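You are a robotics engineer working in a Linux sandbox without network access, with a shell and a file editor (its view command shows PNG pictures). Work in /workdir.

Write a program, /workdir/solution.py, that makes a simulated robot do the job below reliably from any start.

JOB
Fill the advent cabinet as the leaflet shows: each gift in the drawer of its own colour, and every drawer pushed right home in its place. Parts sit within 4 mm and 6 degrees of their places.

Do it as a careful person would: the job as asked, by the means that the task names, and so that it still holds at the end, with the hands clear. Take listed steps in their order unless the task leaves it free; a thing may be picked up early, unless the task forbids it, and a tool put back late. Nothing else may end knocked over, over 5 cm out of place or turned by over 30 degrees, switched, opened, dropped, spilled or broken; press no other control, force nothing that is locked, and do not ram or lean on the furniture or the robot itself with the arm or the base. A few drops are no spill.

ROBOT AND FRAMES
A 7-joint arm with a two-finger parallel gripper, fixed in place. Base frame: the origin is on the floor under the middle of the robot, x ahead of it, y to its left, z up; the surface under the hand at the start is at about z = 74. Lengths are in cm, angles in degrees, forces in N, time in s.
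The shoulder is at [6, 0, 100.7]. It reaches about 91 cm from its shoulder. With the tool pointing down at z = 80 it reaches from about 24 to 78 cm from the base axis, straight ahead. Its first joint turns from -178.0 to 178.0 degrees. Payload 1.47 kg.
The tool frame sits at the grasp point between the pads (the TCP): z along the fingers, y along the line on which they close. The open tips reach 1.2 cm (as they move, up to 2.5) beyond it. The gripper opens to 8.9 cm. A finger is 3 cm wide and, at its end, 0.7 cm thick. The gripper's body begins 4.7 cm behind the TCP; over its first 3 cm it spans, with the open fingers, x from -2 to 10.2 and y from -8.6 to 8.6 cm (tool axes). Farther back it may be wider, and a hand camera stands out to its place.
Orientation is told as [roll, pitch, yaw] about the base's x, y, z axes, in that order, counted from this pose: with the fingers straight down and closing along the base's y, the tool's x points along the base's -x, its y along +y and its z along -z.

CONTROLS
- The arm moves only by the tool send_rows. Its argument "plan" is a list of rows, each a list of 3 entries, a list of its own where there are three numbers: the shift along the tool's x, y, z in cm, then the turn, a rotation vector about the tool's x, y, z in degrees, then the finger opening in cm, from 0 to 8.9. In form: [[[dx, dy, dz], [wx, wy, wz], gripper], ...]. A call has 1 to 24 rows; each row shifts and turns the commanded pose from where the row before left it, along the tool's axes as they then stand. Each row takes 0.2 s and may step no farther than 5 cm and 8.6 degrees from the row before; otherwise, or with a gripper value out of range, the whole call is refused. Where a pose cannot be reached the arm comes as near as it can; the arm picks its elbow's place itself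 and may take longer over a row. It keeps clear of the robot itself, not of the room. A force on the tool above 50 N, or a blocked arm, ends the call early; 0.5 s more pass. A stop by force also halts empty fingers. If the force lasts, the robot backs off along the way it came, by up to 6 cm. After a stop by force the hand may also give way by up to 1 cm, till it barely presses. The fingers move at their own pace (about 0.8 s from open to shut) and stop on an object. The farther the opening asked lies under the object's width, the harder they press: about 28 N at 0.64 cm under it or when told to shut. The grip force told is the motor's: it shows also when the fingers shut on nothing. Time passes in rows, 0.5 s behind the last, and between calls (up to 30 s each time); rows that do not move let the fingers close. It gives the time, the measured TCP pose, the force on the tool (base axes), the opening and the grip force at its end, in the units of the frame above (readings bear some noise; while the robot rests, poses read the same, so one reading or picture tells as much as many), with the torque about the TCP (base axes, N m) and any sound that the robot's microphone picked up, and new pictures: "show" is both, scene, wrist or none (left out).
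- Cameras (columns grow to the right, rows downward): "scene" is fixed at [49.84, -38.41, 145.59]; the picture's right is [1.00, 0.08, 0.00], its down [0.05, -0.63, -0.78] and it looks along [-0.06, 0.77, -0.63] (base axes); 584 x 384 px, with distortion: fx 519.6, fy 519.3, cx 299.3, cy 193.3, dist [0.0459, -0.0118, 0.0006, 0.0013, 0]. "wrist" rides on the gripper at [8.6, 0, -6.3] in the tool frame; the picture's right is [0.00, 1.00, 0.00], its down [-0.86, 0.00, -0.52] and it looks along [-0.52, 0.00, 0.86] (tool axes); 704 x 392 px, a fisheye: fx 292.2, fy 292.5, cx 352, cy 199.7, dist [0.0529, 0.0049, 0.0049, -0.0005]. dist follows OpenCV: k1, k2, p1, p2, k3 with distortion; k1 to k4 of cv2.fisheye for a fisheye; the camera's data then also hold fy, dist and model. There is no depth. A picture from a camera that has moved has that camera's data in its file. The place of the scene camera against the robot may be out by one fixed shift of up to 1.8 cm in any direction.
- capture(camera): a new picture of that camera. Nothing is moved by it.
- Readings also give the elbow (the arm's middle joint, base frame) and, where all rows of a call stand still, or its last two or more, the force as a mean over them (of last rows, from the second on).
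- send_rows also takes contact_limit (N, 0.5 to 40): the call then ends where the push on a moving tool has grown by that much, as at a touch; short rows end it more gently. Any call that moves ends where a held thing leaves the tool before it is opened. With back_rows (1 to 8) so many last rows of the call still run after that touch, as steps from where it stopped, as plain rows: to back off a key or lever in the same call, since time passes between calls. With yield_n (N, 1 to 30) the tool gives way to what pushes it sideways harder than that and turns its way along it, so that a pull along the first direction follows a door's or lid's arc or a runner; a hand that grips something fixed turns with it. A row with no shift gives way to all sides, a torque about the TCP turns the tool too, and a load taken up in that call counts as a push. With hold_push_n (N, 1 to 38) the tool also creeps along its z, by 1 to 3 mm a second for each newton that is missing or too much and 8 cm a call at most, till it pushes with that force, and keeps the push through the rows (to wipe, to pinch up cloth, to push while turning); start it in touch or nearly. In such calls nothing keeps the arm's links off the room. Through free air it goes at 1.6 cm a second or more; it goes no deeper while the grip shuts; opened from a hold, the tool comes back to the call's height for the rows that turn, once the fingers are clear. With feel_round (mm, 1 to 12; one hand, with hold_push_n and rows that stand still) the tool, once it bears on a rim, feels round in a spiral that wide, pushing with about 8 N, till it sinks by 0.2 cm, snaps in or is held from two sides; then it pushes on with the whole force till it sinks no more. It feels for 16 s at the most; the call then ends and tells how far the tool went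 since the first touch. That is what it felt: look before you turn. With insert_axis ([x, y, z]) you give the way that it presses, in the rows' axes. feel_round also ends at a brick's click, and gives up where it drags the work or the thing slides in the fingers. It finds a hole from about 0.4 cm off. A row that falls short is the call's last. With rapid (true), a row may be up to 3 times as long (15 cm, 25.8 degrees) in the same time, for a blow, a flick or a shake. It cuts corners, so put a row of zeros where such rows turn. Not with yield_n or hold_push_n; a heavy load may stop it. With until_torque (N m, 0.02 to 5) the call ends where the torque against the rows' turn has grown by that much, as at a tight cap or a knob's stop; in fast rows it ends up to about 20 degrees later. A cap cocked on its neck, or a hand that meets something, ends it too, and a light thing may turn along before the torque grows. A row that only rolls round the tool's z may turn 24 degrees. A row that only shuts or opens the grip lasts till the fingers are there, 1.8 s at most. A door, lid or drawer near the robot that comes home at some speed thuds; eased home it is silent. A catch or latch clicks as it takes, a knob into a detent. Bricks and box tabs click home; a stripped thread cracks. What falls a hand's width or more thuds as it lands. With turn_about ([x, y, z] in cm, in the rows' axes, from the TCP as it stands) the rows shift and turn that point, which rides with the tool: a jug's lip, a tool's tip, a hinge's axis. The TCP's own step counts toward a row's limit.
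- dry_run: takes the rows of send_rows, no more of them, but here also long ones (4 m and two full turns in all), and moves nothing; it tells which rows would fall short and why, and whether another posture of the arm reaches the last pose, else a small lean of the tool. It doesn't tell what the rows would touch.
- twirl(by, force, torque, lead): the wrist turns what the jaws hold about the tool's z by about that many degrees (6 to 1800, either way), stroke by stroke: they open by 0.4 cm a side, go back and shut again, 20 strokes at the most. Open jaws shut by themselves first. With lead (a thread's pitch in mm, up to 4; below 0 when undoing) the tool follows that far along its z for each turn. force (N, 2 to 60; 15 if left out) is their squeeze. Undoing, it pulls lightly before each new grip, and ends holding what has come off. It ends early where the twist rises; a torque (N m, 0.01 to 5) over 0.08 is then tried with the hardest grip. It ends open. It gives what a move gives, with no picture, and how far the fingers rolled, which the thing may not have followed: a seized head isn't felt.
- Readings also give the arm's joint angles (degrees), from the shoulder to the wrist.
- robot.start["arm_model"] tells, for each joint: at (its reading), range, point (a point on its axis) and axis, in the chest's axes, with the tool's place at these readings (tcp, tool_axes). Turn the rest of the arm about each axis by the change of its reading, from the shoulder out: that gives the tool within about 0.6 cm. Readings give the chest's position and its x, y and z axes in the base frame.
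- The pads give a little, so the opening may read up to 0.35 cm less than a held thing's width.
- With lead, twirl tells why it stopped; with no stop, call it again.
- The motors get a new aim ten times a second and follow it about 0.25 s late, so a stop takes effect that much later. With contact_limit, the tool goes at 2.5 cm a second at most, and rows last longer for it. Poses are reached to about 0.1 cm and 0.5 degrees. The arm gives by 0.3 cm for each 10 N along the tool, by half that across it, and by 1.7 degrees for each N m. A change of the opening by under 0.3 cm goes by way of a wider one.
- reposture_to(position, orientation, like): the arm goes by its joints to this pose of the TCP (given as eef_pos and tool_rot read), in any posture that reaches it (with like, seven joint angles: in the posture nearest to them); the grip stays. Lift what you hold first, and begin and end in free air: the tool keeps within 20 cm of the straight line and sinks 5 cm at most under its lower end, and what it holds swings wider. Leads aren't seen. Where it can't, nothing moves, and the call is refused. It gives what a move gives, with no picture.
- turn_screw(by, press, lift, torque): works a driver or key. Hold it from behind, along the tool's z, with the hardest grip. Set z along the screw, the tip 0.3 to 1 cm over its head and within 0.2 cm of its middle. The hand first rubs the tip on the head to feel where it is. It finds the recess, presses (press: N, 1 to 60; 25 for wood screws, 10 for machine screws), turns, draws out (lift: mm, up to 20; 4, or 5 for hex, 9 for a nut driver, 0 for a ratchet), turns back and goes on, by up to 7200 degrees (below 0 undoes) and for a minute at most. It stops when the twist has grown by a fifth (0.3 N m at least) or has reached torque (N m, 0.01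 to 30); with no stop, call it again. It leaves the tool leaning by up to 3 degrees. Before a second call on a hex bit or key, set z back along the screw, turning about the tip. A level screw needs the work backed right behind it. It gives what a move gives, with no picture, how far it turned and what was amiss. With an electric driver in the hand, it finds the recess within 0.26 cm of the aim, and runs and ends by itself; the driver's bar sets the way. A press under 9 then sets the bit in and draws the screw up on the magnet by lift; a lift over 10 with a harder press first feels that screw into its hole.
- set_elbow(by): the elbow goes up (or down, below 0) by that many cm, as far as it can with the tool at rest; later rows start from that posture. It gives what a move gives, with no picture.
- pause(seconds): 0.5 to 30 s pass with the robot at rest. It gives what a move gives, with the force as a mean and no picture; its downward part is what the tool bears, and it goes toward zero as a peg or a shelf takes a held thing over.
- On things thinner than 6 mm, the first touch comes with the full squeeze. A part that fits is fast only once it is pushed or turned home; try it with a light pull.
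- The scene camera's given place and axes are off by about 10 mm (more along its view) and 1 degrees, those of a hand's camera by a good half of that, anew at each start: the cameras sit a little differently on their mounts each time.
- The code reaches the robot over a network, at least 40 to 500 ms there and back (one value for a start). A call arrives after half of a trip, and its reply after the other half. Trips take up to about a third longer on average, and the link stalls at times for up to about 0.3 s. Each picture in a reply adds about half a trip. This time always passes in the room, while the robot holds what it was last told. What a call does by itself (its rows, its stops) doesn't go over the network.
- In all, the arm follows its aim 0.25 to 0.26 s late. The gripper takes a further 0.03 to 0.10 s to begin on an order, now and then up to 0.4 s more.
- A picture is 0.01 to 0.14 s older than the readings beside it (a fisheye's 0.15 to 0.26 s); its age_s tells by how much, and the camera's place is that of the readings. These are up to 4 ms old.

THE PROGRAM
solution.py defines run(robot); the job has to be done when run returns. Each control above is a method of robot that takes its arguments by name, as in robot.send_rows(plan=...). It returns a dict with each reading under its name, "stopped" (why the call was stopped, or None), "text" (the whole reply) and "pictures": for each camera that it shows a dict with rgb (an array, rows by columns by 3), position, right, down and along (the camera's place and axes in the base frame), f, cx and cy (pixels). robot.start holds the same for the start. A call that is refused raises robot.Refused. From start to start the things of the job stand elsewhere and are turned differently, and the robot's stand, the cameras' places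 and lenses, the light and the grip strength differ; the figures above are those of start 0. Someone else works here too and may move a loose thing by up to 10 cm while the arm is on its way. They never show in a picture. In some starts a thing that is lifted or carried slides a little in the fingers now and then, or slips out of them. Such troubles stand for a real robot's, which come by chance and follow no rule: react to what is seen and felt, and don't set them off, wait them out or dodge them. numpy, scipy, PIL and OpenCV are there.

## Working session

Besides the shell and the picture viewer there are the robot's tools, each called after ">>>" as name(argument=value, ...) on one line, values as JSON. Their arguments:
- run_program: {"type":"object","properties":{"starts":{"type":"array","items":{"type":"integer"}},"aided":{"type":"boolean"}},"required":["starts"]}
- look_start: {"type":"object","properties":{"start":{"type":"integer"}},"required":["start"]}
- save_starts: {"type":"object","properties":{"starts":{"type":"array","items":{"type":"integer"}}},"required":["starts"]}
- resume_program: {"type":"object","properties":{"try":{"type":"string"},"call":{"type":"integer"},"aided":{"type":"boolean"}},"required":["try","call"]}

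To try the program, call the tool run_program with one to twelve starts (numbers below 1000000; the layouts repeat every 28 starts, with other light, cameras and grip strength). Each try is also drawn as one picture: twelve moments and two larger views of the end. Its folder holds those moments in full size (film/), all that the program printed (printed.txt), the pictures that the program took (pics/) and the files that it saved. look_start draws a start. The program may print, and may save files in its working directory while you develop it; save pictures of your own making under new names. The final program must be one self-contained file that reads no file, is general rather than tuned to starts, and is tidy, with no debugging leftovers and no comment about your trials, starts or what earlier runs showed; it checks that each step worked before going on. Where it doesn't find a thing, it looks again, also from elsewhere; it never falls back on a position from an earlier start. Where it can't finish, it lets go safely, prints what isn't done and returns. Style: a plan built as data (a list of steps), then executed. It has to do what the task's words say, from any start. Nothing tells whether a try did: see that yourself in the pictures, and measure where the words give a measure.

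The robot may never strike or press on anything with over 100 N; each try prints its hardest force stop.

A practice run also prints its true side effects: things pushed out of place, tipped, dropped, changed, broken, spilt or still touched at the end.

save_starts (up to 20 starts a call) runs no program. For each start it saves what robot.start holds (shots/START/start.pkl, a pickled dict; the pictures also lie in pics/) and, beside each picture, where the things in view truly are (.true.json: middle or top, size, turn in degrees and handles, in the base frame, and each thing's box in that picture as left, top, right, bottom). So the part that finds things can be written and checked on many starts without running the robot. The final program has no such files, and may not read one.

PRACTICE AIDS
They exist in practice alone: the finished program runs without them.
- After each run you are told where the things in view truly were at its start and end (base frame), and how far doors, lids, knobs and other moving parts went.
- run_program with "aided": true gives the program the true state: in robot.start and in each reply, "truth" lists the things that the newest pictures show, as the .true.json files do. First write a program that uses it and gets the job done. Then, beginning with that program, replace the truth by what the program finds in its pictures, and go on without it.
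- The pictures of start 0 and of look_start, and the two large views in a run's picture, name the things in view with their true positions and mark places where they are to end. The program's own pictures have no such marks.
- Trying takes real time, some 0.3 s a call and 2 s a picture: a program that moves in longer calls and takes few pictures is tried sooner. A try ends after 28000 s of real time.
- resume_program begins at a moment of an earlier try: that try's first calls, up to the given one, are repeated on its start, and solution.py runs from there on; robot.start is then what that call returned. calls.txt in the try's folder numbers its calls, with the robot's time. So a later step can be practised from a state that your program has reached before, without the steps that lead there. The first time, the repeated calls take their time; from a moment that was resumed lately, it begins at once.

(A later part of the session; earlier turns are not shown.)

```bash
cd /workdir; cat src/e_arm.py src/f_world.py
```

```text
# ---------------------------------------------------------------- the arm

REST_AXES = np.diag([-1.0, 1.0, -1.0])
WRIST_LENGTH, FULL_STRETCH = 24.7, 72.0
MAST = np.array([-10.0, 16.0])   # where the robot's own mast stands
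STRIDE = 3.0


def hand(towards, pitch=0.0):
    """Tool axes with the camera on the side of this heading, and the fingers tipped that way by pitch."""
    return turn(Z, towards) @ turn(Y, -pitch) @ np.diag([1.0, -1.0, -1.0])


class Kinematics:
    """The arm's model. Its plain postures have the elbow about upright and the wrist untwisted."""

    AGILITY = np.array([1, 1, 0.3, 1, 1, 1, 1])

    def __init__(self, start):
        model, chest = start["arm_model"], np.array(start["chest position"])
        self.zero = np.array(model["at"])
        self.points, self.axes = np.array(model["point"]) + chest, unit(np.array(model["axis"]))
        self.tool = pose(np.array(model["tcp"]) + chest, np.array(model["tool_axes"]).T)
        self.shoulder = self.points[0]
        self.low, self.high = (np.array(model["range"]) + [10, -10]).T
        self.low[2:], self.high[2:5], self.high[6] = (-45, 31, -140, -30, -173), (45, 173, 140), 173

    def forward(self, joints):
        """The tool's pose, and a point on each joint's axis with its direction."""
        R, t = np.eye(3), np.zeros(3)
        points, axes = np.empty((7, 3)), np.empty((7, 3))
        for i in range(7):
            points[i], axes[i] = R @ self.points[i] + t, R @ self.axes[i]
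            R = R @ turn(self.axes[i], joints[i] - self.zero[i])
            t = points[i] - R @ self.points[i]
        return pose(t, R) @ self.tool, points, axes

    def polar(self, point):
        """The distance and the bearing of a point from the shoulder, seen from above."""
        offset = point[:2] - self.shoulder[:2]
        return np.linalg.norm(offset), heading(offset)

    def cartesian(self, radius, bearing, z):
        return turn(Z, bearing) @ X * radius + [*self.shoulder[:2], z]

    def stretch(self, T):
        """How far the wrist is from the shoulder."""
        return np.linalg.norm(apply(T, (0, 0, -WRIST_LENGTH)) - self.shoulder)

    def solve(self, T, seed):
        """The posture near the seed that reaches a pose with room to spare, or None."""
        joints = np.array(seed, float)
        joints[2] /= 2
        for _ in range(25):
            now, points, axes = self.forward(joints)
            turn_left = 0.5 * np.cross(now[:3, :3].T, T[:3, :3].T).sum(0)
            error = np.r_[(T[:3, 3] - now[:3, 3]) / 30, turn_left]
            if np.abs(error).max() < 1e-3:
                fits = (joints >= self.low).all() and (joints <= self.high).all() and apart(now, T)[1] < 1
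                from_mast = np.linalg.norm(np.linspace(points[3], points[5], 6)[:, :2] - MAST, axis=1)
                return joints if fits and (from_mast > np.linspace(8.5, 12, 6)).all() else None
            J = np.vstack([np.cross(axes, now[:3, 3] - points).T / 30, axes.T]) * self.AGILITY
            step = self.AGILITY * (J.T @ np.linalg.solve(J @ J.T + 1e-4 * np.eye(6), error))
            joints += np.degrees(step) * min(1, 0.6 / np.abs(step).max())
        return None

    def posture(self, T):
        """A posture for a pose, or None."""
        if self.stretch(T) > FULL_STRETCH:
            return None
        radius, bearing = self.polar(apply(T, (0, 0, -WRIST_LENGTH)))
        shoulder, elbow = np.interp(radius, [20, 50, 72], [-30, 20, 65]), np.interp(radius, [20, 50, 72], [155, 105, 45])
        bend = turn(Y, shoulder + elbow).T @ turn(Z, bearing).T @ T[:3, 2]
        flexion = angle_between(bend, Z)
        roll, spin = np.clip(heading(bend), -100, 100) * min(1, flexion / 25), self.parameters(T)[5]
        return self.solve(T, [bearing, shoulder, 0, elbow, roll, max(10, flexion), -spin - roll / 2])

    def track(self, poses):
        """The postures along a way, or None if the arm can't follow it."""
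        postures = [self.posture(poses[0])]
        for T in poses[1:]:
            if postures[-1] is None:
                break
            postures.append(self.solve(T, postures[-1]))
        return None if postures[-1] is None else postures

    def parameters(self, T):
        """A tool pose as the arm sees it: radius, bearing, height, two angles of lean, and the hand's spin."""
        radius, bearing = self.polar(T[:3, 3])
        R = turn(Z, bearing).T @ T[:3, :3]
        lean = align(-Z, R[:, 2])
        return np.array([radius, bearing, T[2, 3], *rotvec(lean)[:2], heading(lean.T @ R[:, 0])])

    def from_parameters(self, radius, bearing, z, roll, pitch, spin):
        return pose(self.cartesian(radius, bearing, z), turn(Z, bearing) @ from_rotvec((roll, pitch, 0)) @ hand(spin))

    def raised(self, T, height):
        """The pose brought to a height; far out, the hand leans outward as much as the arm's length needs."""
        T = shifted(T, Z * (height - T[2, 3]))
        outward = turn(Z, self.polar(T[:3, 3])[1]) @ -Y
        options = [pose(T[:3, 3], turn(outward, lean) @ T[:3, :3]) for lean in range(0, 41, 5)]
        return next((P for P in options if self.stretch(P) < FULL_STRETCH - 0.3), T)

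    def arc(self, A, B, level):
        """Poses on the way from A (left out) to B that goes round the robot and never winds the wrist up.

        The hand's lean keeps to the arm, or with level it spins along with the hand, so that a load doesn't tip.
        """
        a, b = self.parameters(A), self.parameters(B)
        length = np.linalg.norm([b[0] - a[0], np.radians(b[1] - a[1]) * max(a[0], b[0]), b[2] - a[2]])
        angle = abs(b[1] + b[5] - a[1] - a[5]) + np.linalg.norm((b - a)[3:5]) * (0.3 if level else 1)
        way = np.linspace(a, b, int(max(length / STRIDE, angle / 7.5)) + 2)
        if level:
            leans = np.linspace(*[turn(Z, -p[5])[:2, :2] @ p[3:5] for p in (a, b)], len(way))
            way[:, 3:5] = [turn(Z, p[5])[:2, :2] @ lean for p, lean in zip(way, leans)]
        return [self.from_parameters(*p) for p in way[1:]]


def between(A, B, share):
    return pose(A[:3, 3] + (B[:3, 3] - A[:3, 3]) * share, A[:3, :3] @ from_rotvec(rotvec(A[:3, :3].T @ B[:3, :3]) * share))


def line(A, B, step=STRIDE, swing=8.4):
    """Poses on the straight way from A (left out) to B, at most step cm and swing degrees apart."""
    distance, angle = apart(A, B)
    n = int(max(distance / step, angle / swing)) + 1
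    return [between(A, B, k / n) for k in range(1, n + 1)]


class Arm:
    """Sends moves to the robot and keeps its last readings."""

    def __init__(self, robot):
        self.robot, self.grip = robot, WIDE_OPEN
        self.note(robot.start)

    def note(self, reading):
        turned = Rotation.from_euler("xyz", reading["tool_rot"], degrees=True).as_matrix()
        self.reading, self.opening, self.joints = reading, reading["opening"], np.array(reading["joint angles"])
        self.pose = pose(reading["eef_pos"], turned @ REST_AXES)

    def send(self, rows, **options):
        """Gives True if all rows ran."""
        for first in range(0, len(rows), 24):
            self.note(self.robot.send_rows(plan=rows[first:first + 24], **options))
            if self.reading["stopped"] or any(key.startswith("out of reach") for key in self.reading):
                return False
        return True

    def rest(self, rows=1, **options):
        return self.send([[[0, 0, 0], [0, 0, 0], self.grip]] * rows, **options)

        self.grip = float(np.clip(opening, 0, WIDE_OPEN))
        self.rest(2)

    def follow(self, poses, pace=4.0, swing=8.4, **options):
        """Go through the poses, at most pace cm and swing degrees in a row."""
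        rows, now = [], self.pose
        for target in poses:
            for T in line(now, target, pace, swing):
                step = inverse(now) @ T
                rows.append([step[:3, 3].tolist(), rotvec(step[:3, :3]).tolist(), self.grip])
                now = T
        return self.send(rows, **options)

    def settle(self, T, within):
        """Take out an error that is left at a pose."""
        distance, angle = apart(self.pose, T)
        if distance > within or angle > 8 * within:
            self.follow([T], 0.5)

    def reposture(self, T, joints):
        """Go to a pose by the joints. Gives False if the robot won't."""
        angles = Rotation.from_matrix(T[:3, :3] @ REST_AXES).as_euler("xyz", degrees=True)
        try:
            self.note(self.robot.reposture_to(position=T[:3, 3].tolist(), orientation=angles.tolist(), like=joints.tolist()))
        except self.robot.Refused:
            return False
        return True

# ---------------------------------------------------------------- what is where

class World:
    """The things on the table, as far as the pictures have shown them. A thing without a pose is missing."""

    def __init__(self, arm):
        self.arm, self.camera = arm, Camera()
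        self.table = Thing("table", TABLE, T=pose(Z * TABLE_Z))
        self.board, self.leaflet = Thing("board", BOARD), Thing("leaflet", LEAFLET)
        self.cabinet = Thing("cabinet", CABINET)
        self.drawers = {c: Thing(f"{c} drawer", DRAWER, c) for c, _, _, _ in LEAFLET_STEPS}
        self.gifts = {c: Thing(f"{c} gift", shape, c) for c, shape, _, _ in LEAFLET_STEPS}
        self.parts = [*self.drawers.values(), *self.gifts.values()]
        self.things = [self.board, self.cabinet, self.leaflet, *self.parts]

    def known(self):
        """The things found, but for the board that lies under them."""
        return [t for t in self.things[1:] if t.pose is not None]

    def besides(self, thing):
        """The things found, but for this one and what it holds."""
        return [t for t in self.known() if t is not thing and t.holder is not thing and not t.is_packed]

    def missing(self):
        return [t for t in self.things if t.offset is None]

    def loose(self):
        return [t for t in self.parts if t.holder is None and t.pose is not None]

    def picture(self):
        self.arm.rest(show="wrist")
        return View(self.arm.reading["pictures"]["wrist"], self.camera, self.arm.pose, self.arm.opening)

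    def calibrate(self, things, views, reaches):
        """Learn the camera's place from things that are known to stand flat."""
        fit(things, views, self.known(), reaches, [FLAT] * len(things), self.camera)
        for view in views:
            view.mask_fingers()

    def find(self, thing, views):
        """Search the views for a thing; it gets a pose only if they show it well."""
        others = self.besides(thing)
        if thing is self.board:
            poses = likely_poses(BOARD, views, [], TABLE_Z, range(0, 180, 3), 1)
            score, T = best_fit(thing, poses, views, [], FLAT)
            found = score > 0.25
        elif thing is self.leaflet:
            facing = heading(self.board.place) - 90 + np.arange(-60, 61, 3)
            poses = likely_poses(LEAFLET, views, [t for t in others if t is self.cabinet], TABLE_Z, facing, 3)
            score, T = best_fit(thing, poses, views, others, FLAT)
            found = score > 0.4
        elif thing is self.cabinet:
            poses = likely_poses(CABINET, views, [], BOARD_Z, range(0, 360, 3), 2)
            poses += [T @ pose(Y * (PLINTH[1] - 2 * PLINTH_LIP), turn(Z, 180)) for T in poses]
            score, T = best_fit(thing, poses, views, others, ANY_WAY)
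            found = score > 0.68
        else:
            return self.find_part(thing, views)
        thing.pose = T if found else None
        return found

    def find_part(self, part, views):
        """Work out how a loose part lies: where its colour shows best or, on less evidence, where it was."""
        others, options = self.besides(part), []
        blob, fill = find_blob(part, views, others)
        places = [blob] if fill > (0.4 if part.shape is DRAWER else 0.08) else []
        if part.pose is not None and not (places and np.linalg.norm(blob - part.place[:2]) < 0.5):
            places.append(part.place)
        for place in places:
            guess = part.at(pose((*place[:2], BOARD_Z + 1)))
            best = sorted(views, key=lambda v: np.linalg.norm(v.eye - guess.place) / (overlap(guess, [v], others).seen + 1e-3))[:4]
            score, T = find_rest(part, place, best, others, self.board)
            is_new = part.pose is None or np.linalg.norm(T[:3, 3] - part.place) > 2.5
            if score > 0.4 + 0.1 * is_new and overlap(part.at(T), best, others).seen > 0.5 + 0.25 * is_new:
                options.append((score - 0.1 * is_new, T, best))
        if options:
            _, T, best = max(options, key=lambda o: o[0])
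            orient = {DRAWER: orient_drawer, REEL: orient_gift, PARCEL: orient_gift}.get(part.shape)
            part.put(orient(part.at(T), best, others, part.pose) if orient else T)
        return bool(options)

    def review(self, view):
        """Search a view for the parts that it doesn't show as expected; those that aren't in it are missing."""
        for part in self.loose():
            if np.linalg.norm(part.place - view.eye) < 45 and not part.is_base_up:
                cover, _, _, seen = overlap(part, [view], self.besides(part))
                if seen > 0.8 and cover < (0.5 if part.shape is DRAWER else 0.25):
                    if not self.find(part, [view]) and cover < 0.15:
                        part.lose()

    def follow_cabinet(self, view):
        """Correct the cabinet's place from a near view; it is missing if the view doesn't show it there."""
        cabinet = self.cabinet
        fit([cabinet], [view], self.known(), [14, 8, 5, 3, 3], [FLAT])
        if edge_support(cabinet, [view], self.known(), tolerance=2) < 0.55:
            cabinet.lose()

    def follow_load(self, load, view):
        """Find how a held part sits in the fingers. Gives how far it has slid, and by what angle it has turned."""
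        before, closing, others = load.pose, self.arm.pose[:3, 1], self.besides(load)
        ray = unit(load.place - view.eye)
        twists = [[*closing, 0, 0, 0], [*np.cross(closing, ray), 0, 0, 0]]
        if load.shape is DRAWER:
            twists += [[*ray, 0, 0, 0], [0, 0, 0, *closing]]

        def fitted(sunk):
            part = load.at(shifted(before, -Z * sunk))
            fit([part], [view], others, [16, 10], [np.transpose(twists[:2])])
            fit([part], [view], others, [8, 5, 3, 3], [np.transpose(twists)])
            if apart(part.pose, before)[1] < 6:
                # Seen from above, so small a turn can't be told from rounded edges.
                part.pose = pose(part.place, before[:3, :3])
                fit([part], [view], others, [4, 3], [np.transpose(twists[:3])])
            return likeness(part, [view], others) + 0.03 * (sunk == 0), part.pose

        load.pose = max(map(fitted, (0, 1, 2) if load.shape is DRAWER else (0,)), key=lambda o: o[0])[1]
        return np.linalg.norm(np.cross(load.place - before[:3, 3], closing)), apart(load.pose, before)[1]

    def follow_gift(self, colour, view):
        """Find a gift in its drawer. Gives False if the view doesn't show it there."""
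        gift, drawer = self.gifts[colour], self.drawers[colour]
        T, score = find_seat(gift, drawer, view)
        if score > 0.65:
            gift.put(drawer.pose @ T, drawer)
        return score > 0.65

    def follow_drawer(self, drawer, view):
        """Find how far out of its cell a drawer stands. Gives False if the view doesn't show it there."""
        along = np.r_[self.cabinet.pose[:3, 1], 0, 0, 0][:, None]
        fit([drawer], [view], self.besides(drawer), [14, 8, 4, 3], [along])
        return overlap(drawer, [view], self.besides(drawer)).cover > 0.5
```

```bash
cd /workdir; cat src/g_planner.py
```

```text
# ---------------------------------------------------------------- planning grips and ways

HOVER = 7.0            # the hand looks at a thing from this far over its grip
LIFT = 1.8             # a thing is lifted this far, and higher only where its way needs it
FRONT_PITCH = 30.0     # the hand's lean while it works at the cabinet's front
LOOK_GAP = 3.5         # a held drawer waits this far before its cell while the camera takes aim
SLIDE_IN = 3.6         # how far a drawer is slid into its cell before it is let go
GIFT_BITE = 0.7        # how much of a gift the fingertips cover to put it in
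TIPS_IN_DRAWER = 0.6   # fingers that hold a gift fit this far into a drawer
GIFT_BACK = 0.12       # a gift is put this far behind the middle, since it lags as its drawer is pushed home

# The space that parts are kept out of where the cabinet is to stand.
CABINET_ROOM = Shape([box(both(15), (-2, 16), (0, 12))], 2.0)

Grip = namedtuple("Grip", "pose width opening")
Move = namedtuple("Move", "grip target")

# Grips on a loose part: the hand's pitch, and how far the fingertips' middle is off the part's along z and x.
BITES = [(0, 0.3, 0), (15, 0.3, 0.4), (-15, 0.3, -0.4), (30, 0.3, 0.8), (0, -0.25, 0), (-30, 0.3, -0.8),
         (45, 0.3, 1.1), (60, -0.35, 0.25), (-30, -0.35, 0.25)]


def above(T, height=None):
    """The pose over a grip from which the hand looks and comes down; the gable's grip is high already."""
    height = height or (HOVER if T[2, 3] < BOARD_Z + 12 else HOVER - 2)
    back = Z - T[:3, 2]
    return shifted(T, back * height / back[2])


def grips_at(tips, R, width):
    """A grip with the middle of the fingertips at a place, for a roomy and for a narrow approach."""
    T = pose(tips - R[:, 2] * tip_reach(width), R)
    return [Grip(T, width, round(width + room, 1)) for room in (1.7, 0.9)]


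def width_along(shape, axis):
    return np.ptp(shape.body_corners @ axis)


def loose_grips(part):
    """Grips on a part however it lies, in its own frame."""
    up = part.pose[2, :3]
    axes = [X, Y, Z]
    if part.shape in (REEL, POT):
        first = heading(up) + 90
        axes = [turn(Z, first + a) @ X for a in range(0, 180, 30)] + [Z]
    grips = []
    for y in [sign * axis for axis in axes for sign in (1, -1) if abs(axis @ up) < 0.55]:
        z = unit(y * (y @ up) - up)
        for pitch, deep, aside in BITES:
            R = np.array([np.cross(y, z), y, z]).T @ turn(Y, pitch)
            over_knob = part.shape is DRAWER and y[1] != 0
            tips = Z * 0.4 if over_knob else R @ (aside, 0, deep)
            grips += grips_at(tips, R, width_along(part.shape, y))
    return grips


def grips_for(part, up):
    """Those grips on a loose part with which it can be set down with this axis up."""
    floor = (part.shape.corners @ up).min()
    return [g for g in loose_grips(part) for x, y, z in [up @ g.pose[:3, :3]] if -0.52 < x < 0.88 and abs(y) < 0.55 and z < 0
            and (apply(g.pose, hand_shape(round(g.width, 1)).corners) @ up).min() > floor + 0.15]


def top_grips(gift):
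    """Grips on the very top of an upright gift, across that side which goes along the drawer."""
    step = {PARCEL: 180, CUBE: 90}.get(gift.shape, 30)
    tips = Z * (gift.shape.high[2] - GIFT_BITE)
    return [g for a in range(0, 360, step) for g in grips_at(tips, hand(a), width_along(gift.shape, hand(a)[:, 1]))]


def front_grips():
    """Grips on the front of a drawer's sides, which leave the rest free to go into a cell."""
    R = hand(90, FRONT_PITCH)
    w, d, h = DRAWER_SIZE
    corner = R[:, 0] * FINGER_HALF_WIDTH
    return grips_at(np.array([0, d / 2 - SLIDE_IN - 0.25 - corner[1], 0.4 - h / 2 + corner[2]]), R, w)


def gable_grips():
    tips = np.array([0, BODY_DEPTH - GABLE_THICKNESS / 2, GABLE_TOP - 3.6])
    return [Grip(pose(tips - hand(a, p)[:, 2] * tip_reach(0.4), hand(a, p)), GABLE_THICKNESS, 3.0)
            for p in (0, 15, 30, 45) for a in (0, 180)]


def drop_poses():
    """The hand's poses, in a drawer's frame, at which it lets a gift go."""
    return [pose(Z * (DRAWER_SIZE[2] / 2 - TIPS_IN_DRAWER + tip_reach(2.5)), hand(a)) for a in (0, 180)]


def touch_grips(gift):
    """Shut fingers on the top of a gift that stands in the middle of a drawer, in the drawer's frame."""
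    top = seat(gift)[2, 3] + gift.shape.high[2]
    return [Grip(pose(Z * (top + tip_reach(0)), hand(a)), 0, 0) for a in range(0, 360, 90)]


def push_pose(short):
    """The hand's pose, in the frame of a drawer that is home, with the fingers so far short of its front."""
    R = hand(90, FRONT_PITCH)
    return pose(np.array([0, -DRAWER_SIZE[1] / 2 - short, 0.2]) - R @ (FINGER_HALF_WIDTH, 0, tip_reach(2.1)), R)


def before_cell(distance):
    """A drawer's pose, in the frame of its home, with its back so far before the cabinet's front."""
    return pose((0, -DRAWER_SIZE[1] - HOME_DEPTH - distance, 0.12))


def anywhere(*_):
    return True


class Planner:
    """Finds grips, spots and ways that the arm can reach without touching anything."""

    def __init__(self, kinematics, world):
        self.kinematics, self.world = kinematics, world
        self.failures = []

    def obstacles(self, but=()):
        return [t for t in self.world.known()
                if t not in but and t.holder not in but and t.holder is not self.world.arm and not t.is_packed]

    def touched(self, bodies, obstacles, margin):
        """The obstacles that one of the bodies comes too near to."""
        return [t for t in obstacles if any(is_near(b, t, 2 * margin + 0.2 if t.shape is LEAFLET else margin) for b in bodies)]

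    def hand_at(self, T, opening):
        return Thing("hand", hand_shape(round(opening, 1)), T=T)

    def is_clear(self, T, opening, obstacles, margin=0.3):
        body = self.hand_at(T, opening)
        floors = [t for t in (self.world.table, self.world.board) if t.pose is not None]
        return not self.touched([body], floors, 0.15) and not any(self.touched([body], [t], margin) for t in obstacles)

    def can_descend(self, T, grip, obstacles):
        """Whether the hand can come down to a pose from above, and close or open there."""
        if abs(self.kinematics.parameters(T)[5]) > 170 or self.kinematics.stretch(above(T)) > FULL_STRETCH:
            return False
        way = [T] + line(T, above(T), 2.4)
        margin = 0.15 + (grip.opening - grip.width) / 5
        if not (self.is_clear(T, grip.width, [], margin) and all(self.is_clear(P, grip.opening, obstacles, margin) for P in way)
                and self.is_clear(way[-1], grip.opening, obstacles, 1.0)):
            return False
        postures = self.kinematics.track([way[-1], T])
        return postures is not None and all(joints[5] > 6 and abs(joints[6]) < 165 for joints in postures)

    def strain(self, T):
        """How awkward a pose is for the arm."""
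        radius, _, _, roll, pitch, spin = self.kinematics.parameters(T)
        bearing = self.kinematics.polar(apply(T, (0, 0, -WRIST_LENGTH)))[1]
        return (np.hypot(roll, pitch) / 12 + (spin / 110) ** 4 + (max(0, abs(radius - 53) - 8) / 7) ** 2
                + max(0, bearing - 92) / 4)

    def failures_at(self, T):
        """How often things have gone wrong with the hand bound for about this pose."""
        return sum(np.allclose(T[:3, 3], F[:3, 3], atol=1) and apart(T, F)[1] < 20 for F in self.failures)

    def usable_grips(self, thing, grips, obstacles=None):
        """Those of the grips with which the hand can take a thing: the best first, those that have failed last."""
        obstacles = self.obstacles([thing]) if obstacles is None else obstacles
        now = self.kinematics.parameters(self.world.arm.pose)[5]

        def cost(grip):
            T = thing.pose @ grip.pose
            return (self.strain(T) + abs(self.kinematics.parameters(T)[5] - now) / 150 + 3 * self.failures_at(T)
                    + 3 * (grip.opening - grip.width < 1.2) + 2 * (grip.width > 5) + abs(T[2, 1]) * 3)

        return (g for g in sorted(grips, key=cost) if self.can_descend(thing.pose @ g.pose, g, obstacles))

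    def has_grip(self, thing, grips, obstacles=None):
        return next(self.usable_grips(thing, grips, obstacles), None) is not None

    def is_flat(self, part):
        """Whether a part stands level, well on the board or well beside it."""
        margins = board_margin(self.world.board, apply(part.pose, part.shape.body_corners))
        return part.tilt < 1 and (margins.min() > -0.45 * part.shape.radius or margins.max() < -0.4)

    def is_ready(self, part, obstacles):
        """Whether a gift can be picked, or a drawer be filled and picked, right where it stands."""
        if not self.is_flat(part):
            return False
        if part.shape is not DRAWER:
            return self.has_grip(part, top_grips(part), obstacles)
        drops = [Grip(T, 2.5, 3.4) for T in drop_poses()]
        return (self.has_grip(part, front_grips()[:1], obstacles) and self.has_grip(part, drops, obstacles)
                and not self.touched([part], obstacles, 1.0))

    def spots(self, part, up, obstacles):
        """Free poses on the board for a part with one of its axes up, the handiest first."""
        board, shape = self.world.board, part.shape
        half = np.array(BOARD_SIZE[:2]) / 2 - shape.radius - 0.5
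        places = apply(board.pose, [(x, y, 0) for x in np.linspace(*both(half[0]), 23) for y in np.linspace(*both(half[1]), 10)])
        room = np.min([t.shape.hull.distance(apply(inverse(t.pose), places + Z * 2)) - 3 * (t.shape.radius > 10)
                       for t in obstacles], axis=0) - shape.high[1]
        radius, bearing = np.transpose([self.kinematics.polar(p) for p in places])
        cost = (np.linalg.norm(places - part.place, axis=1) / 15 + (np.maximum(0, np.abs(radius - 53) - 4) / 5) ** 2
                + np.maximum(0, 5 - room) * 0.7 + np.maximum(0, bearing - 80) / 8)
        for failure in self.failures:
            cost += 1.5 * (np.linalg.norm((places - failure[:3, 3])[:, :2], axis=1) < 5)
        for i in [i for i in np.argsort(cost) if room[i] > 1.2][:120]:
            facing = self.kinematics.polar(places[i])[1] - 90
            for yaw in (0, 40, -40, 80, -80, 120, -120, 180):
                yield standing(shape, places[i], turn(Z, facing + yaw) @ align(up, Z), BOARD_Z)

    def move_to_spot(self, part, up, accept, keep_clear=(), held_by=None):
        """A grip and a free spot, with this axis of the part up, that accept(part there, obstacles) agrees to."""
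        obstacles = self.obstacles([part])
        grips = [held_by] if held_by else list(itertools.islice(self.usable_grips(part, grips_for(part, up)), 6))
        for target in self.spots(part, up, obstacles + list(keep_clear)) if grips else ():
            there = part.at(target)
            if not self.touched([there], obstacles + list(keep_clear), 1.2):
                grip = next((g for g in grips if self.can_descend(target @ g.pose, g, obstacles)), None)
                if grip and accept(there, obstacles):
                    return Move(grip, target)
        return None

    def relocation(self, part, keep_clear=()):
        """A move that makes a part ready, or brings it nearer to that. A toppled one is turned a quarter at a time."""
        axis = upward_axis(part)

        def can_be_righted(there, obstacles):
            return self.has_grip(there, grips_for(there, Z), obstacles)

        if axis[2] > 0:
            aims = [(Z, self.is_ready), (Z, anywhere)]
        elif axis[2] < 0:
            aims = [(side, can_be_righted) for side in (Y, X, -Y, -X)]
        else:
            aims = [(Z, self.is_ready), (axis, can_be_righted)]
        aims.append((part.pose[2, :3], anywhere))
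        return next(filter(None, (self.move_to_spot(part, *aim, keep_clear) for aim in aims)), None)

    def in_the_way(self, part):
        """The fewest things that must go for the hand to take a part, and the hand where it would grip."""
        fixed = [t for t in self.obstacles([part]) if t.shape in (CABINET, LEAFLET)]
        for standing_by in (fixed, [t for t in fixed if t.shape is LEAFLET]):
            options = []
            for grip in itertools.islice(self.usable_grips(part, loose_grips(part), standing_by), 20):
                T = part.pose @ grip.pose
                hands = [self.hand_at(P, grip.opening) for P in (T, shifted(T, Z * 3.5), above(T))]
                options.append((self.touched(hands, self.obstacles([part]), 1.0), hands))
            options = [(things, hands) for things, hands in options if things]
            if options:
                return min(options, key=lambda o: len(o[0]))
        return [], []

    def lane(self, cabinet, home):
        """The hand's poses as it brings a drawer down before a cell, slides it in and pushes it home."""
        grip = front_grips()[0].pose
        way = [cabinet @ home @ before_cell(d) @ grip for d in (LOOK_GAP, 0.5, -SLIDE_IN)]
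        return [shifted(way[0], Z * 4), *way, cabinet @ home @ push_pose(0)]

    def is_workable(self, T):
        """Whether a cabinet at this pose stands flat on the board with all of its cells in easy reach."""
        plinth = apply(T, CABINET.solids[0].corners)
        lanes = [self.lane(T, cell(column, row)) for column in (0, 3) for row in (0, 1)]
        leaflet = [t for t in self.obstacles() if t.shape is LEAFLET]
        return (board_margin(self.world.board, plinth).min() > -0.5 and angle_between(T[:3, 2], Z) < 1.5
                and abs(self.kinematics.parameters(lanes[0][1])[5] + self.kinematics.parameters(lanes[3][1])[5]) < 110
                and all(self.kinematics.track(way) and self.is_clear(way[-1], 6, leaflet) for way in lanes))

    def shut_in(self, cabinet):
        """The loose parts that a cabinet keeps the hand from."""
        leaflet = [t for t in self.obstacles() if t.shape is LEAFLET]
        return [part for part in self.touched([cabinet], self.world.loose(), 25)
                if not self.has_grip(part, loose_grips(part), [cabinet, *leaflet])
                and self.has_grip(part, loose_grips(part), leaflet)]

    def cabinet_move(self, stuck=(), held_by=None):
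        """A move that makes the cabinet workable, and the few parts that must go first; none of them is stuck."""
        cabinet, board = self.world.cabinet, self.world.board.pose
        if board[:2, 1] @ (board[:2, 3] - self.kinematics.shoulder[:2]) < 0:
            board = board @ pose(R=turn(Z, 180))
        fixed = [t for t in self.obstacles([cabinet]) if t.shape is LEAFLET]
        grips = [held_by] if held_by else list(self.usable_grips(cabinet, gable_grips(), fixed))
        options = []
        for x, y in itertools.product(range(-18, 19, 3), (6.5, 4, 1.5)):
            there = cabinet.at(board @ pose((x, y, BOARD_SIZE[2])))
            crowd = self.touched([there], self.world.loose(), 2.0)
            if not self.touched([there], fixed, 1.5) and not set(crowd) & set(stuck):
                options.append((len(crowd) + abs(x) / 9 + (6.5 - y) / 4, there, crowd))
        for _, there, crowd in sorted(options, key=lambda o: o[0]):
            grip = next((g for g in grips if self.can_descend(there.pose @ g.pose, g, fixed)), None)
            if grip and self.is_workable(there.pose):
                crowd += [part for part in self.shut_in(there) if part not in crowd]
                if not set(crowd) & set(stuck):
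                    return Move(grip, there.pose), crowd
        return None, []

    def route(self, goal, opening, load=None):
        """The lowest free way to a pose, as legs: straight up, across, and up or down. None if there is none."""
        start, obstacles = self.world.arm.pose, self.obstacles([load] if load else [])
        level = load is not None and load.shape in (DRAWER, CABINET)
        lowest = start[2, 3] if load else max(start[2, 3], goal[2, 3])
        for height in lowest + np.r_[0:8:1.5, 9:max(10, 112 - lowest):3]:
            A, B = (self.kinematics.raised(T, height) for T in (start, goal))
            legs = [line(start, A), self.kinematics.arc(A, B, level), line(B, goal)]
            way = [T for leg in legs for T in leg if apart(T, start)[0] + apart(T, start)[1] / 5 > 0.8] or [goal]
            if all(self.is_passable(T, opening, load, obstacles, start, goal) for T in way):
                postures = self.kinematics.track(way)
                if postures and all(self.forearm_is_clear(q) for q in postures[::2]):
                    return legs
        return None

    def is_passable(self, T, opening, load, obstacles, start, goal):
        """Whether the hand and its load have room at a pose of a way; less will do near its ends."""
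        aside = min(np.linalg.norm((T - E)[:2, 3]) + apart(T, E)[1] / 5 for E in (start, goal))
        margin = min(1.2, 0.1 + 0.4 * aside)
        if load and self.touched([load.at(T @ load.offset)], [*obstacles, self.world.board], margin):
            return False
        return self.is_clear(T, opening, obstacles, margin)

    def forearm_is_clear(self, joints):
        points = np.linspace(*self.kinematics.forward(joints)[1][[3, 5]], 8)
        return all(t.shape.hull.distance(apply(inverse(t.pose), points)).min() > 6.5
                   for t in self.obstacles() if t.shape in (CABINET, LEAFLET))
```

```bash
cd /workdir; sed -n 1,330p src/h_job.py
```

```text
# ---------------------------------------------------------------- handling things

# Where the hand looks over the table from: radius, bearing, height, pitch and spin.
LOOKOUTS = [(43, 50, 103, 38, 0), (47, 88, 103, 31, 0), (67, 80, 106, 22, 0), (70, 54, 106, 20, 0),
            (68, 26, 106, 24, 0), (46, 10, 103, 35, 0), (46, 55, 103, 25, -100)]
FURTHER_LOOKOUTS = [(42, -25, 103, 25, 0), (66, -5, 106, 25, 0), (40, 30, 104, 0, 0), (40, 75, 104, 0, 0),
                    (64, 100, 106, 25, 0), (50, 100, 103, 25, 0)]

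# Sideways and upward shifts tried, one after the other, where a drawer meets the rim of its cell.
NUDGES = [(0, 0), (0, 0.12), (0, -0.12), (0.15, 0), (-0.15, 0), (0, 0.25), (0, -0.22)]


class Setback(Exception):
    """Something didn't go as planned; the hand is free to move, and the step can be tried again."""


class Handler:
    """Looks for things, picks them up and puts them down."""

    def __init__(self, robot):
        self.arm, self.kinematics = Arm(robot), Kinematics(robot.start)
        self.world = World(self.arm)
        self.planner = Planner(self.kinematics, self.world)
        self.load = self.grip = self.aim = None
        self.given_up = set()

    # ---- moving

    def move(self, poses, pace=4.0, swing=8.4, **options):
        """Follow the poses. Gives False if something stopped the arm; a lost load is a setback."""
        world = self.world
        contents = [gift for gift in world.gifts.values() if self.load and gift.holder is self.load]
        if contents:
            pace, swing = min(pace, 1.6), min(swing, 2.6)
        arrived = self.arm.follow(poses, pace, swing, **options)
        if self.load and (self.arm.opening < 0.5 * self.grip.width or "left the tool" in (self.arm.reading["stopped"] or "")):
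            lost, self.load = self.load, None
            for thing in (*contents, lost):
                thing.lose()
            # A gift that may have ended in its drawer is looked for there before the whole table is searched.
            self.given_up.update(contents, [lost] if lost in world.gifts.values() and self.is_over_drawer(lost) else [])
            self.arm.set_grip(self.grip.opening)
            raise Setback(f"the {lost.name} slipped out of the fingers")
        return arrived

    def is_over_drawer(self, gift):
        drawer = self.world.drawers[gift.colour]
        return drawer.pose is not None and np.linalg.norm(drawer.place - gift.lost_at) < 15

    def check_weight(self):
        """Let the cabinet go where it has slid down in the fingers and stands again."""
        cabinet = self.world.cabinet
        if self.load is cabinet:
            self.arm.rest(4)
            if -self.arm.reading["wrist_force"][2] < CABINET_WEIGHT / 2:
                self.let_go(self.grip.opening)
                self.move([above(self.arm.pose)], 2)
                cabinet.lose()
                raise Setback("the cabinet has slid down in the fingers")

    def check_load(self, view, limit):
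        slid, turned = self.world.follow_load(self.load, view)
        if slid > limit or turned > 10:
            raise Setback(f"the {self.load.name} has slid in the fingers")

    def way_to(self, goal, opening):
        """A free way to a pose. Fingers that have far to go close before it, or open after it."""
        widths = (self.grip.width,) if self.load else (opening, self.arm.opening)
        return self.planner.route(goal, min(max(widths), min(widths) + 1), self.load)

    def travel(self, goal, opening=None):
        """Go to a pose by a free way; empty fingers take the opening."""
        arm = self.arm
        if not self.load and self.twist(arm.pose) > 70 and apart(arm.pose, goal)[0] > 10:
            self.straighten()
        legs = self.way_to(goal, opening)
        if legs is None:
            raise Setback("there is no free way")
        if not self.load and opening < arm.opening - 1:
            arm.set_grip(opening)
        elif not self.load and opening < arm.opening + 1:
            arm.grip = opening
        # A leg's last pose comes twice, so that the corner isn't cut.
        starts = [arm.pose] + [leg[-1] for leg in legs]
        way = [T for start, leg in zip(starts, legs) if max(apart(start, leg[-1])) > 0.3 for T in (*leg, leg[-1])]
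        arrived = self.move(way[:-1], **({"contact_limit": 4} if self.load is self.world.cabinet else {}))
        self.check_weight()
        if not arrived:
            reached = np.argmin([apart(T, arm.pose)[0] + apart(T, arm.pose)[1] / 3 for T in way])
            self.move([starts[0], *way[:reached]][::-1])
            if self.load is not self.world.cabinet:
                self.straighten()
            raise Setback("the arm was stopped on its way")
        if not self.load:
            if arm.grip != opening:
                arm.set_grip(opening)
            self.straighten()
            if apart(arm.pose, goal)[0] > 1:
                self.move([goal])

    def twist(self, T):
        """How far elbow and wrist are from their plain posture for a pose."""
        plain = self.kinematics.posture(T)
        return 0 if plain is None else np.abs(plain - self.arm.joints)[[2, 4]].max()

    def straighten(self):
        """Bring elbow and wrist back to their plain posture where they have wandered off; higher up if need be."""
        arm, here = self.arm, self.arm.pose
        for T, worth_it in ((here, 30), (shifted(here, Z * max(0, 102 - here[2, 3])), 70)):
            if self.twist(T) < worth_it:
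                return
            plain = self.kinematics.posture(T)
            if plain[5] > 15:
                if T is not here:
                    self.move([T])
                swing = [self.kinematics.forward(joints)[0] for joints in np.linspace(arm.joints, plain, 9)[1:-1]]
                if all(self.planner.is_clear(P, arm.opening, self.planner.obstacles(), 4 if self.load else 1.5)
                       for P in swing) and arm.reposture(T, plain):
                    return

    def feel_down(self, T, limit=4.0):
        """Come down to a pose, the last of it slowly. Gives how far over it something stopped the hand."""
        self.move(line(self.arm.pose, above(T, 0.8), 0.5) + line(above(T, 0.8), T, 0.17), contact_limit=limit)
        return self.arm.pose[2, 3] - T[2, 3]

    # ---- looking

    def look(self):
        """Take a picture and bring the world up to date with it; a part that has gone from sight is a setback."""
        view = self.world.picture()
        missing = self.world.missing()
        self.world.review(view)
        for thing in self.world.missing():
            if thing not in missing:
                raise Setback(f"the {thing.name} is no longer where it was")
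            if thing.colour:
                self.world.find(thing, [view])
        return view

    def lookout(self, radius, bearing, z, pitch, spin):
        return pose(self.kinematics.cartesian(radius, bearing, z), hand(bearing + spin, pitch))

    def views_from(self, lookouts):
        """Pictures from those of the lookouts that the hand can get to."""
        for goal in itertools.starmap(self.lookout, lookouts):
            if self.way_to(goal, WIDE_OPEN):
                self.travel(goal, WIDE_OPEN)
                yield self.world.picture()

    def travel_to_one_of(self, goals, opening):
        self.travel(next((goal for goal in goals if self.way_to(goal, opening)), goals[0]), opening)

    def lookouts_over(self, place):
        radius, bearing = self.kinematics.polar(place)
        return [(np.clip(radius - 6, 42, 66), bearing, 99, 25, 0), (np.clip(radius, 44, 68), bearing - 12, 102, 10, 40)]

    def survey(self):
        """Look over the whole table, learn the camera's place and find all things."""
        world, first = self.world, self.lookout(*LOOKOUTS[0])
        if not self.way_to(first, WIDE_OPEN) or abs(self.arm.joints[6]) > 150:
            self.arm.reposture(first, self.kinematics.posture(first))
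        views = list(self.views_from(LOOKOUTS))
        if not world.find(world.board, views):
            views += self.views_from(FURTHER_LOOKOUTS)
            if not world.find(world.board, views):
                raise Setback("the board isn't to be seen")
        world.calibrate([world.board], views, [10, 7, 4, 3])
        for thing in world.missing():
            world.find(thing, views)
        level = [d for d in world.drawers.values() if d.pose is not None and self.planner.is_flat(d)]
        world.calibrate([world.board, *level], views, [4, 3, 3])
        if world.cabinet.pose is not None:
            fit([world.cabinet], views, world.known(), [4, 3, 3])
        self.search()

    def search(self):
        """Look for what is missing: first round the place where it was lost, then from all the lookouts."""
        world = self.world
        wanted = [t for t in world.missing() if t not in self.given_up]
        near = [at for t in wanted[:2] if t.lost_at is not None for at in self.lookouts_over(t.lost_at)[::-1]]
        views = []
        for view in self.views_from(near + LOOKOUTS + FURTHER_LOOKOUTS if wanted else []):
            views.append(view)
            world.review(view)
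            for thing in world.missing():
                if thing.colour or len(views) > 1:
                    any(world.find(thing, some) for some in (views, [view])[:len(views)])
            if set(world.missing()) <= self.given_up:
                return
        self.given_up.update(world.missing())

    def locate(self, thing):
        """Make sure that a thing's place is known, by a new search if need be."""
        if thing.pose is None:
            self.given_up.discard(thing)
            self.search()
        if thing.pose is None:
            raise Setback(f"the {thing.name} isn't to be seen")

    def inspect(self, thing):
        """Look closely at the thing under the hand; from two sides where one view may mislead."""
        views = [self.look()]
        if thing is self.world.cabinet:
            self.world.follow_cabinet(views[0])
        else:
            at_edge = abs(board_margin(self.world.board, thing.place)) < thing.shape.high[1] + 0.3
            if at_edge or thing.is_base_up or not is_level(thing):
                here = self.arm.pose
                asides = [shifted(here @ pose(by), Z * 2) for by in ((0, 6.5, 0), (0, -6.5, 0), (-5, 0, 0))]
                self.travel_to_one_of(asides + [here], self.arm.grip)
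                views.append(self.look())
            if not self.world.find(thing, views):
                thing.lose()
        if thing.pose is None:
            raise Setback(f"the {thing.name} is no longer where it was")
        return views[0]

    # ---- gripping

    def reach_for(self, thing, choose):
        """Bring the hand over a thing and look at it, till the move that choose() gives can start from there."""
        move = choose()
        for _ in range(4):
            if move is None:
                break
            self.aim = thing.pose @ move.grip.pose
            self.travel(above(self.aim), move.grip.opening)
            place = thing.place
            view = self.inspect(thing)
            move = choose()
            if move and np.linalg.norm(thing.place - place) < 1.5:
                return move, view
        raise Setback(f"the {thing.name} can't be gripped as it lies")

    def pick(self, thing, grip):
        T = self.aim = thing.pose @ grip.pose
        distance, angle = apart(self.arm.pose, above(T))
        if distance > 1 or angle > 6 or abs(grip.opening - self.arm.grip) > 0.05:
            self.travel(above(T), grip.opening)
        else:
            self.move([above(T)])
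        if self.feel_down(T) > 0.45:
            self.move([above(T)], 2)
            raise Setback(f"the fingers met something on their way to the {thing.name}")
        self.arm.settle(T, 0.17)
        self.arm.set_grip(0)
        if not -0.35 < self.arm.opening - grip.width < 0.3 or self.arm.opening < 0.15:
            self.arm.set_grip(max(grip.opening, self.arm.opening + 0.6))
            self.move([above(T)], 2)
            raise Setback(f"the fingers didn't close squarely on the {thing.name}")
        # The pads centre the thing and square it up; along them it stays where it was.
        offset = inverse(self.arm.pose) @ thing.pose
        square = inverse(grip.pose)
        offset[1, 3], offset[:3, :3] = square[1, 3], align(offset[:3, :3] @ grip.pose[:3, 1], Y) @ offset[:3, :3]
        thing.put(self.arm.pose @ offset, self.arm)
        self.load, self.grip, self.aim = thing, grip, None
        self.move([shifted(self.arm.pose, Z * LIFT)], 0.6)
        self.check_weight()

    def let_go(self, opening, holder=None):
        thing, T = self.load, self.load.pose
        self.arm.set_grip(opening)
        thing.put(T, holder)
        self.load = None

    def set_down(self, target, wary=True):
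        """Carry the load to a pose on the board and leave it there; if wary, not where it touches down too early."""
        thing, heavy = self.load, self.load is self.world.cabinet
        T = self.aim = target @ inverse(thing.offset)
        self.travel(above(T, LIFT if heavy else LIFT + 2))
        if self.feel_down(shifted(T, -0.1 * Z), 9.0 if heavy else 3.0) > 1.2 and wary and not heavy:
            self.move([above(T)], 1)
            raise Setback(f"the {thing.name} touched down too early")
        self.aim = None
        self.let_go(self.grip.opening)
        thing.put(standing(thing.shape, target[:3, 3], levelled(thing.at(target)), BOARD_Z))
        self.move([above(T)], 2)

    def relocate(self, part, keep_clear=(), patience=2):
        """Move a part to a handier spot; whatever keeps the hand from it goes first."""
        if self.planner.relocation(part, keep_clear) is None and patience:
            things, hands = self.planner.in_the_way(part)
            for other in things:
                if other is self.world.cabinet:
                    self.move_cabinet([part])
                elif other.colour and other.holder is None:
                    self.relocate(other, [*keep_clear, *hands], patience - 1)
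        move, _ = self.reach_for(part, lambda: self.planner.relocation(part, keep_clear))
        self.pick(part, move.grip)
        self.set_down(move.target)

    def make_ready(self, part):
        for _ in range(4):
            self.locate(part)
            if self.planner.is_ready(part, self.planner.obstacles([part])):
                return
            self.relocate(part)
        raise Setback(f"the {part.name} won't stand where it can be used")

    def move_cabinet(self, stuck):
        """Lift the cabinet by its gable and stand it on the board, facing the robot and clear of the stuck parts."""
        cabinet = self.world.cabinet
        move, crowd = self.planner.cabinet_move(stuck)
        if move is None:
            raise Setback("there is no spot for the cabinet")
        room = Thing("room", CABINET_ROOM, T=move.target)
        for part in crowd:
            self.relocate(part, [room], 1)
        self.reach_for(cabinet, lambda: move)
        self.pick(cabinet, move.grip)
        self.set_down(move.target)
        self.see_cabinet()

    def see_cabinet(self):
        """Look at the cabinet's front from a little way off."""
        cabinet = self.world.cabinet
        self.travel_to_one_of([cabinet.pose @ pose((0, -back, z), hand(90, pitch))
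                               for back, z, pitch in ((9, 19, 45), (8, 19, 30), (6, 20, 15))], WIDE_OPEN)
        self.world.follow_cabinet(self.look())
        if cabinet.pose is None:
            raise Setback("the cabinet is no longer where it was")

    def put_load_down(self):
        """Leave what is held at a free spot, the same way up."""
        load, planner = self.load, self.planner
        grip = self.grip._replace(pose=inverse(load.offset))
        if load is self.world.cabinet:
            move, _ = planner.cabinet_move(self.world.loose(), grip)
        else:
            move = (planner.move_to_spot(load, upward_axis(load), planner.is_ready, held_by=grip)
```

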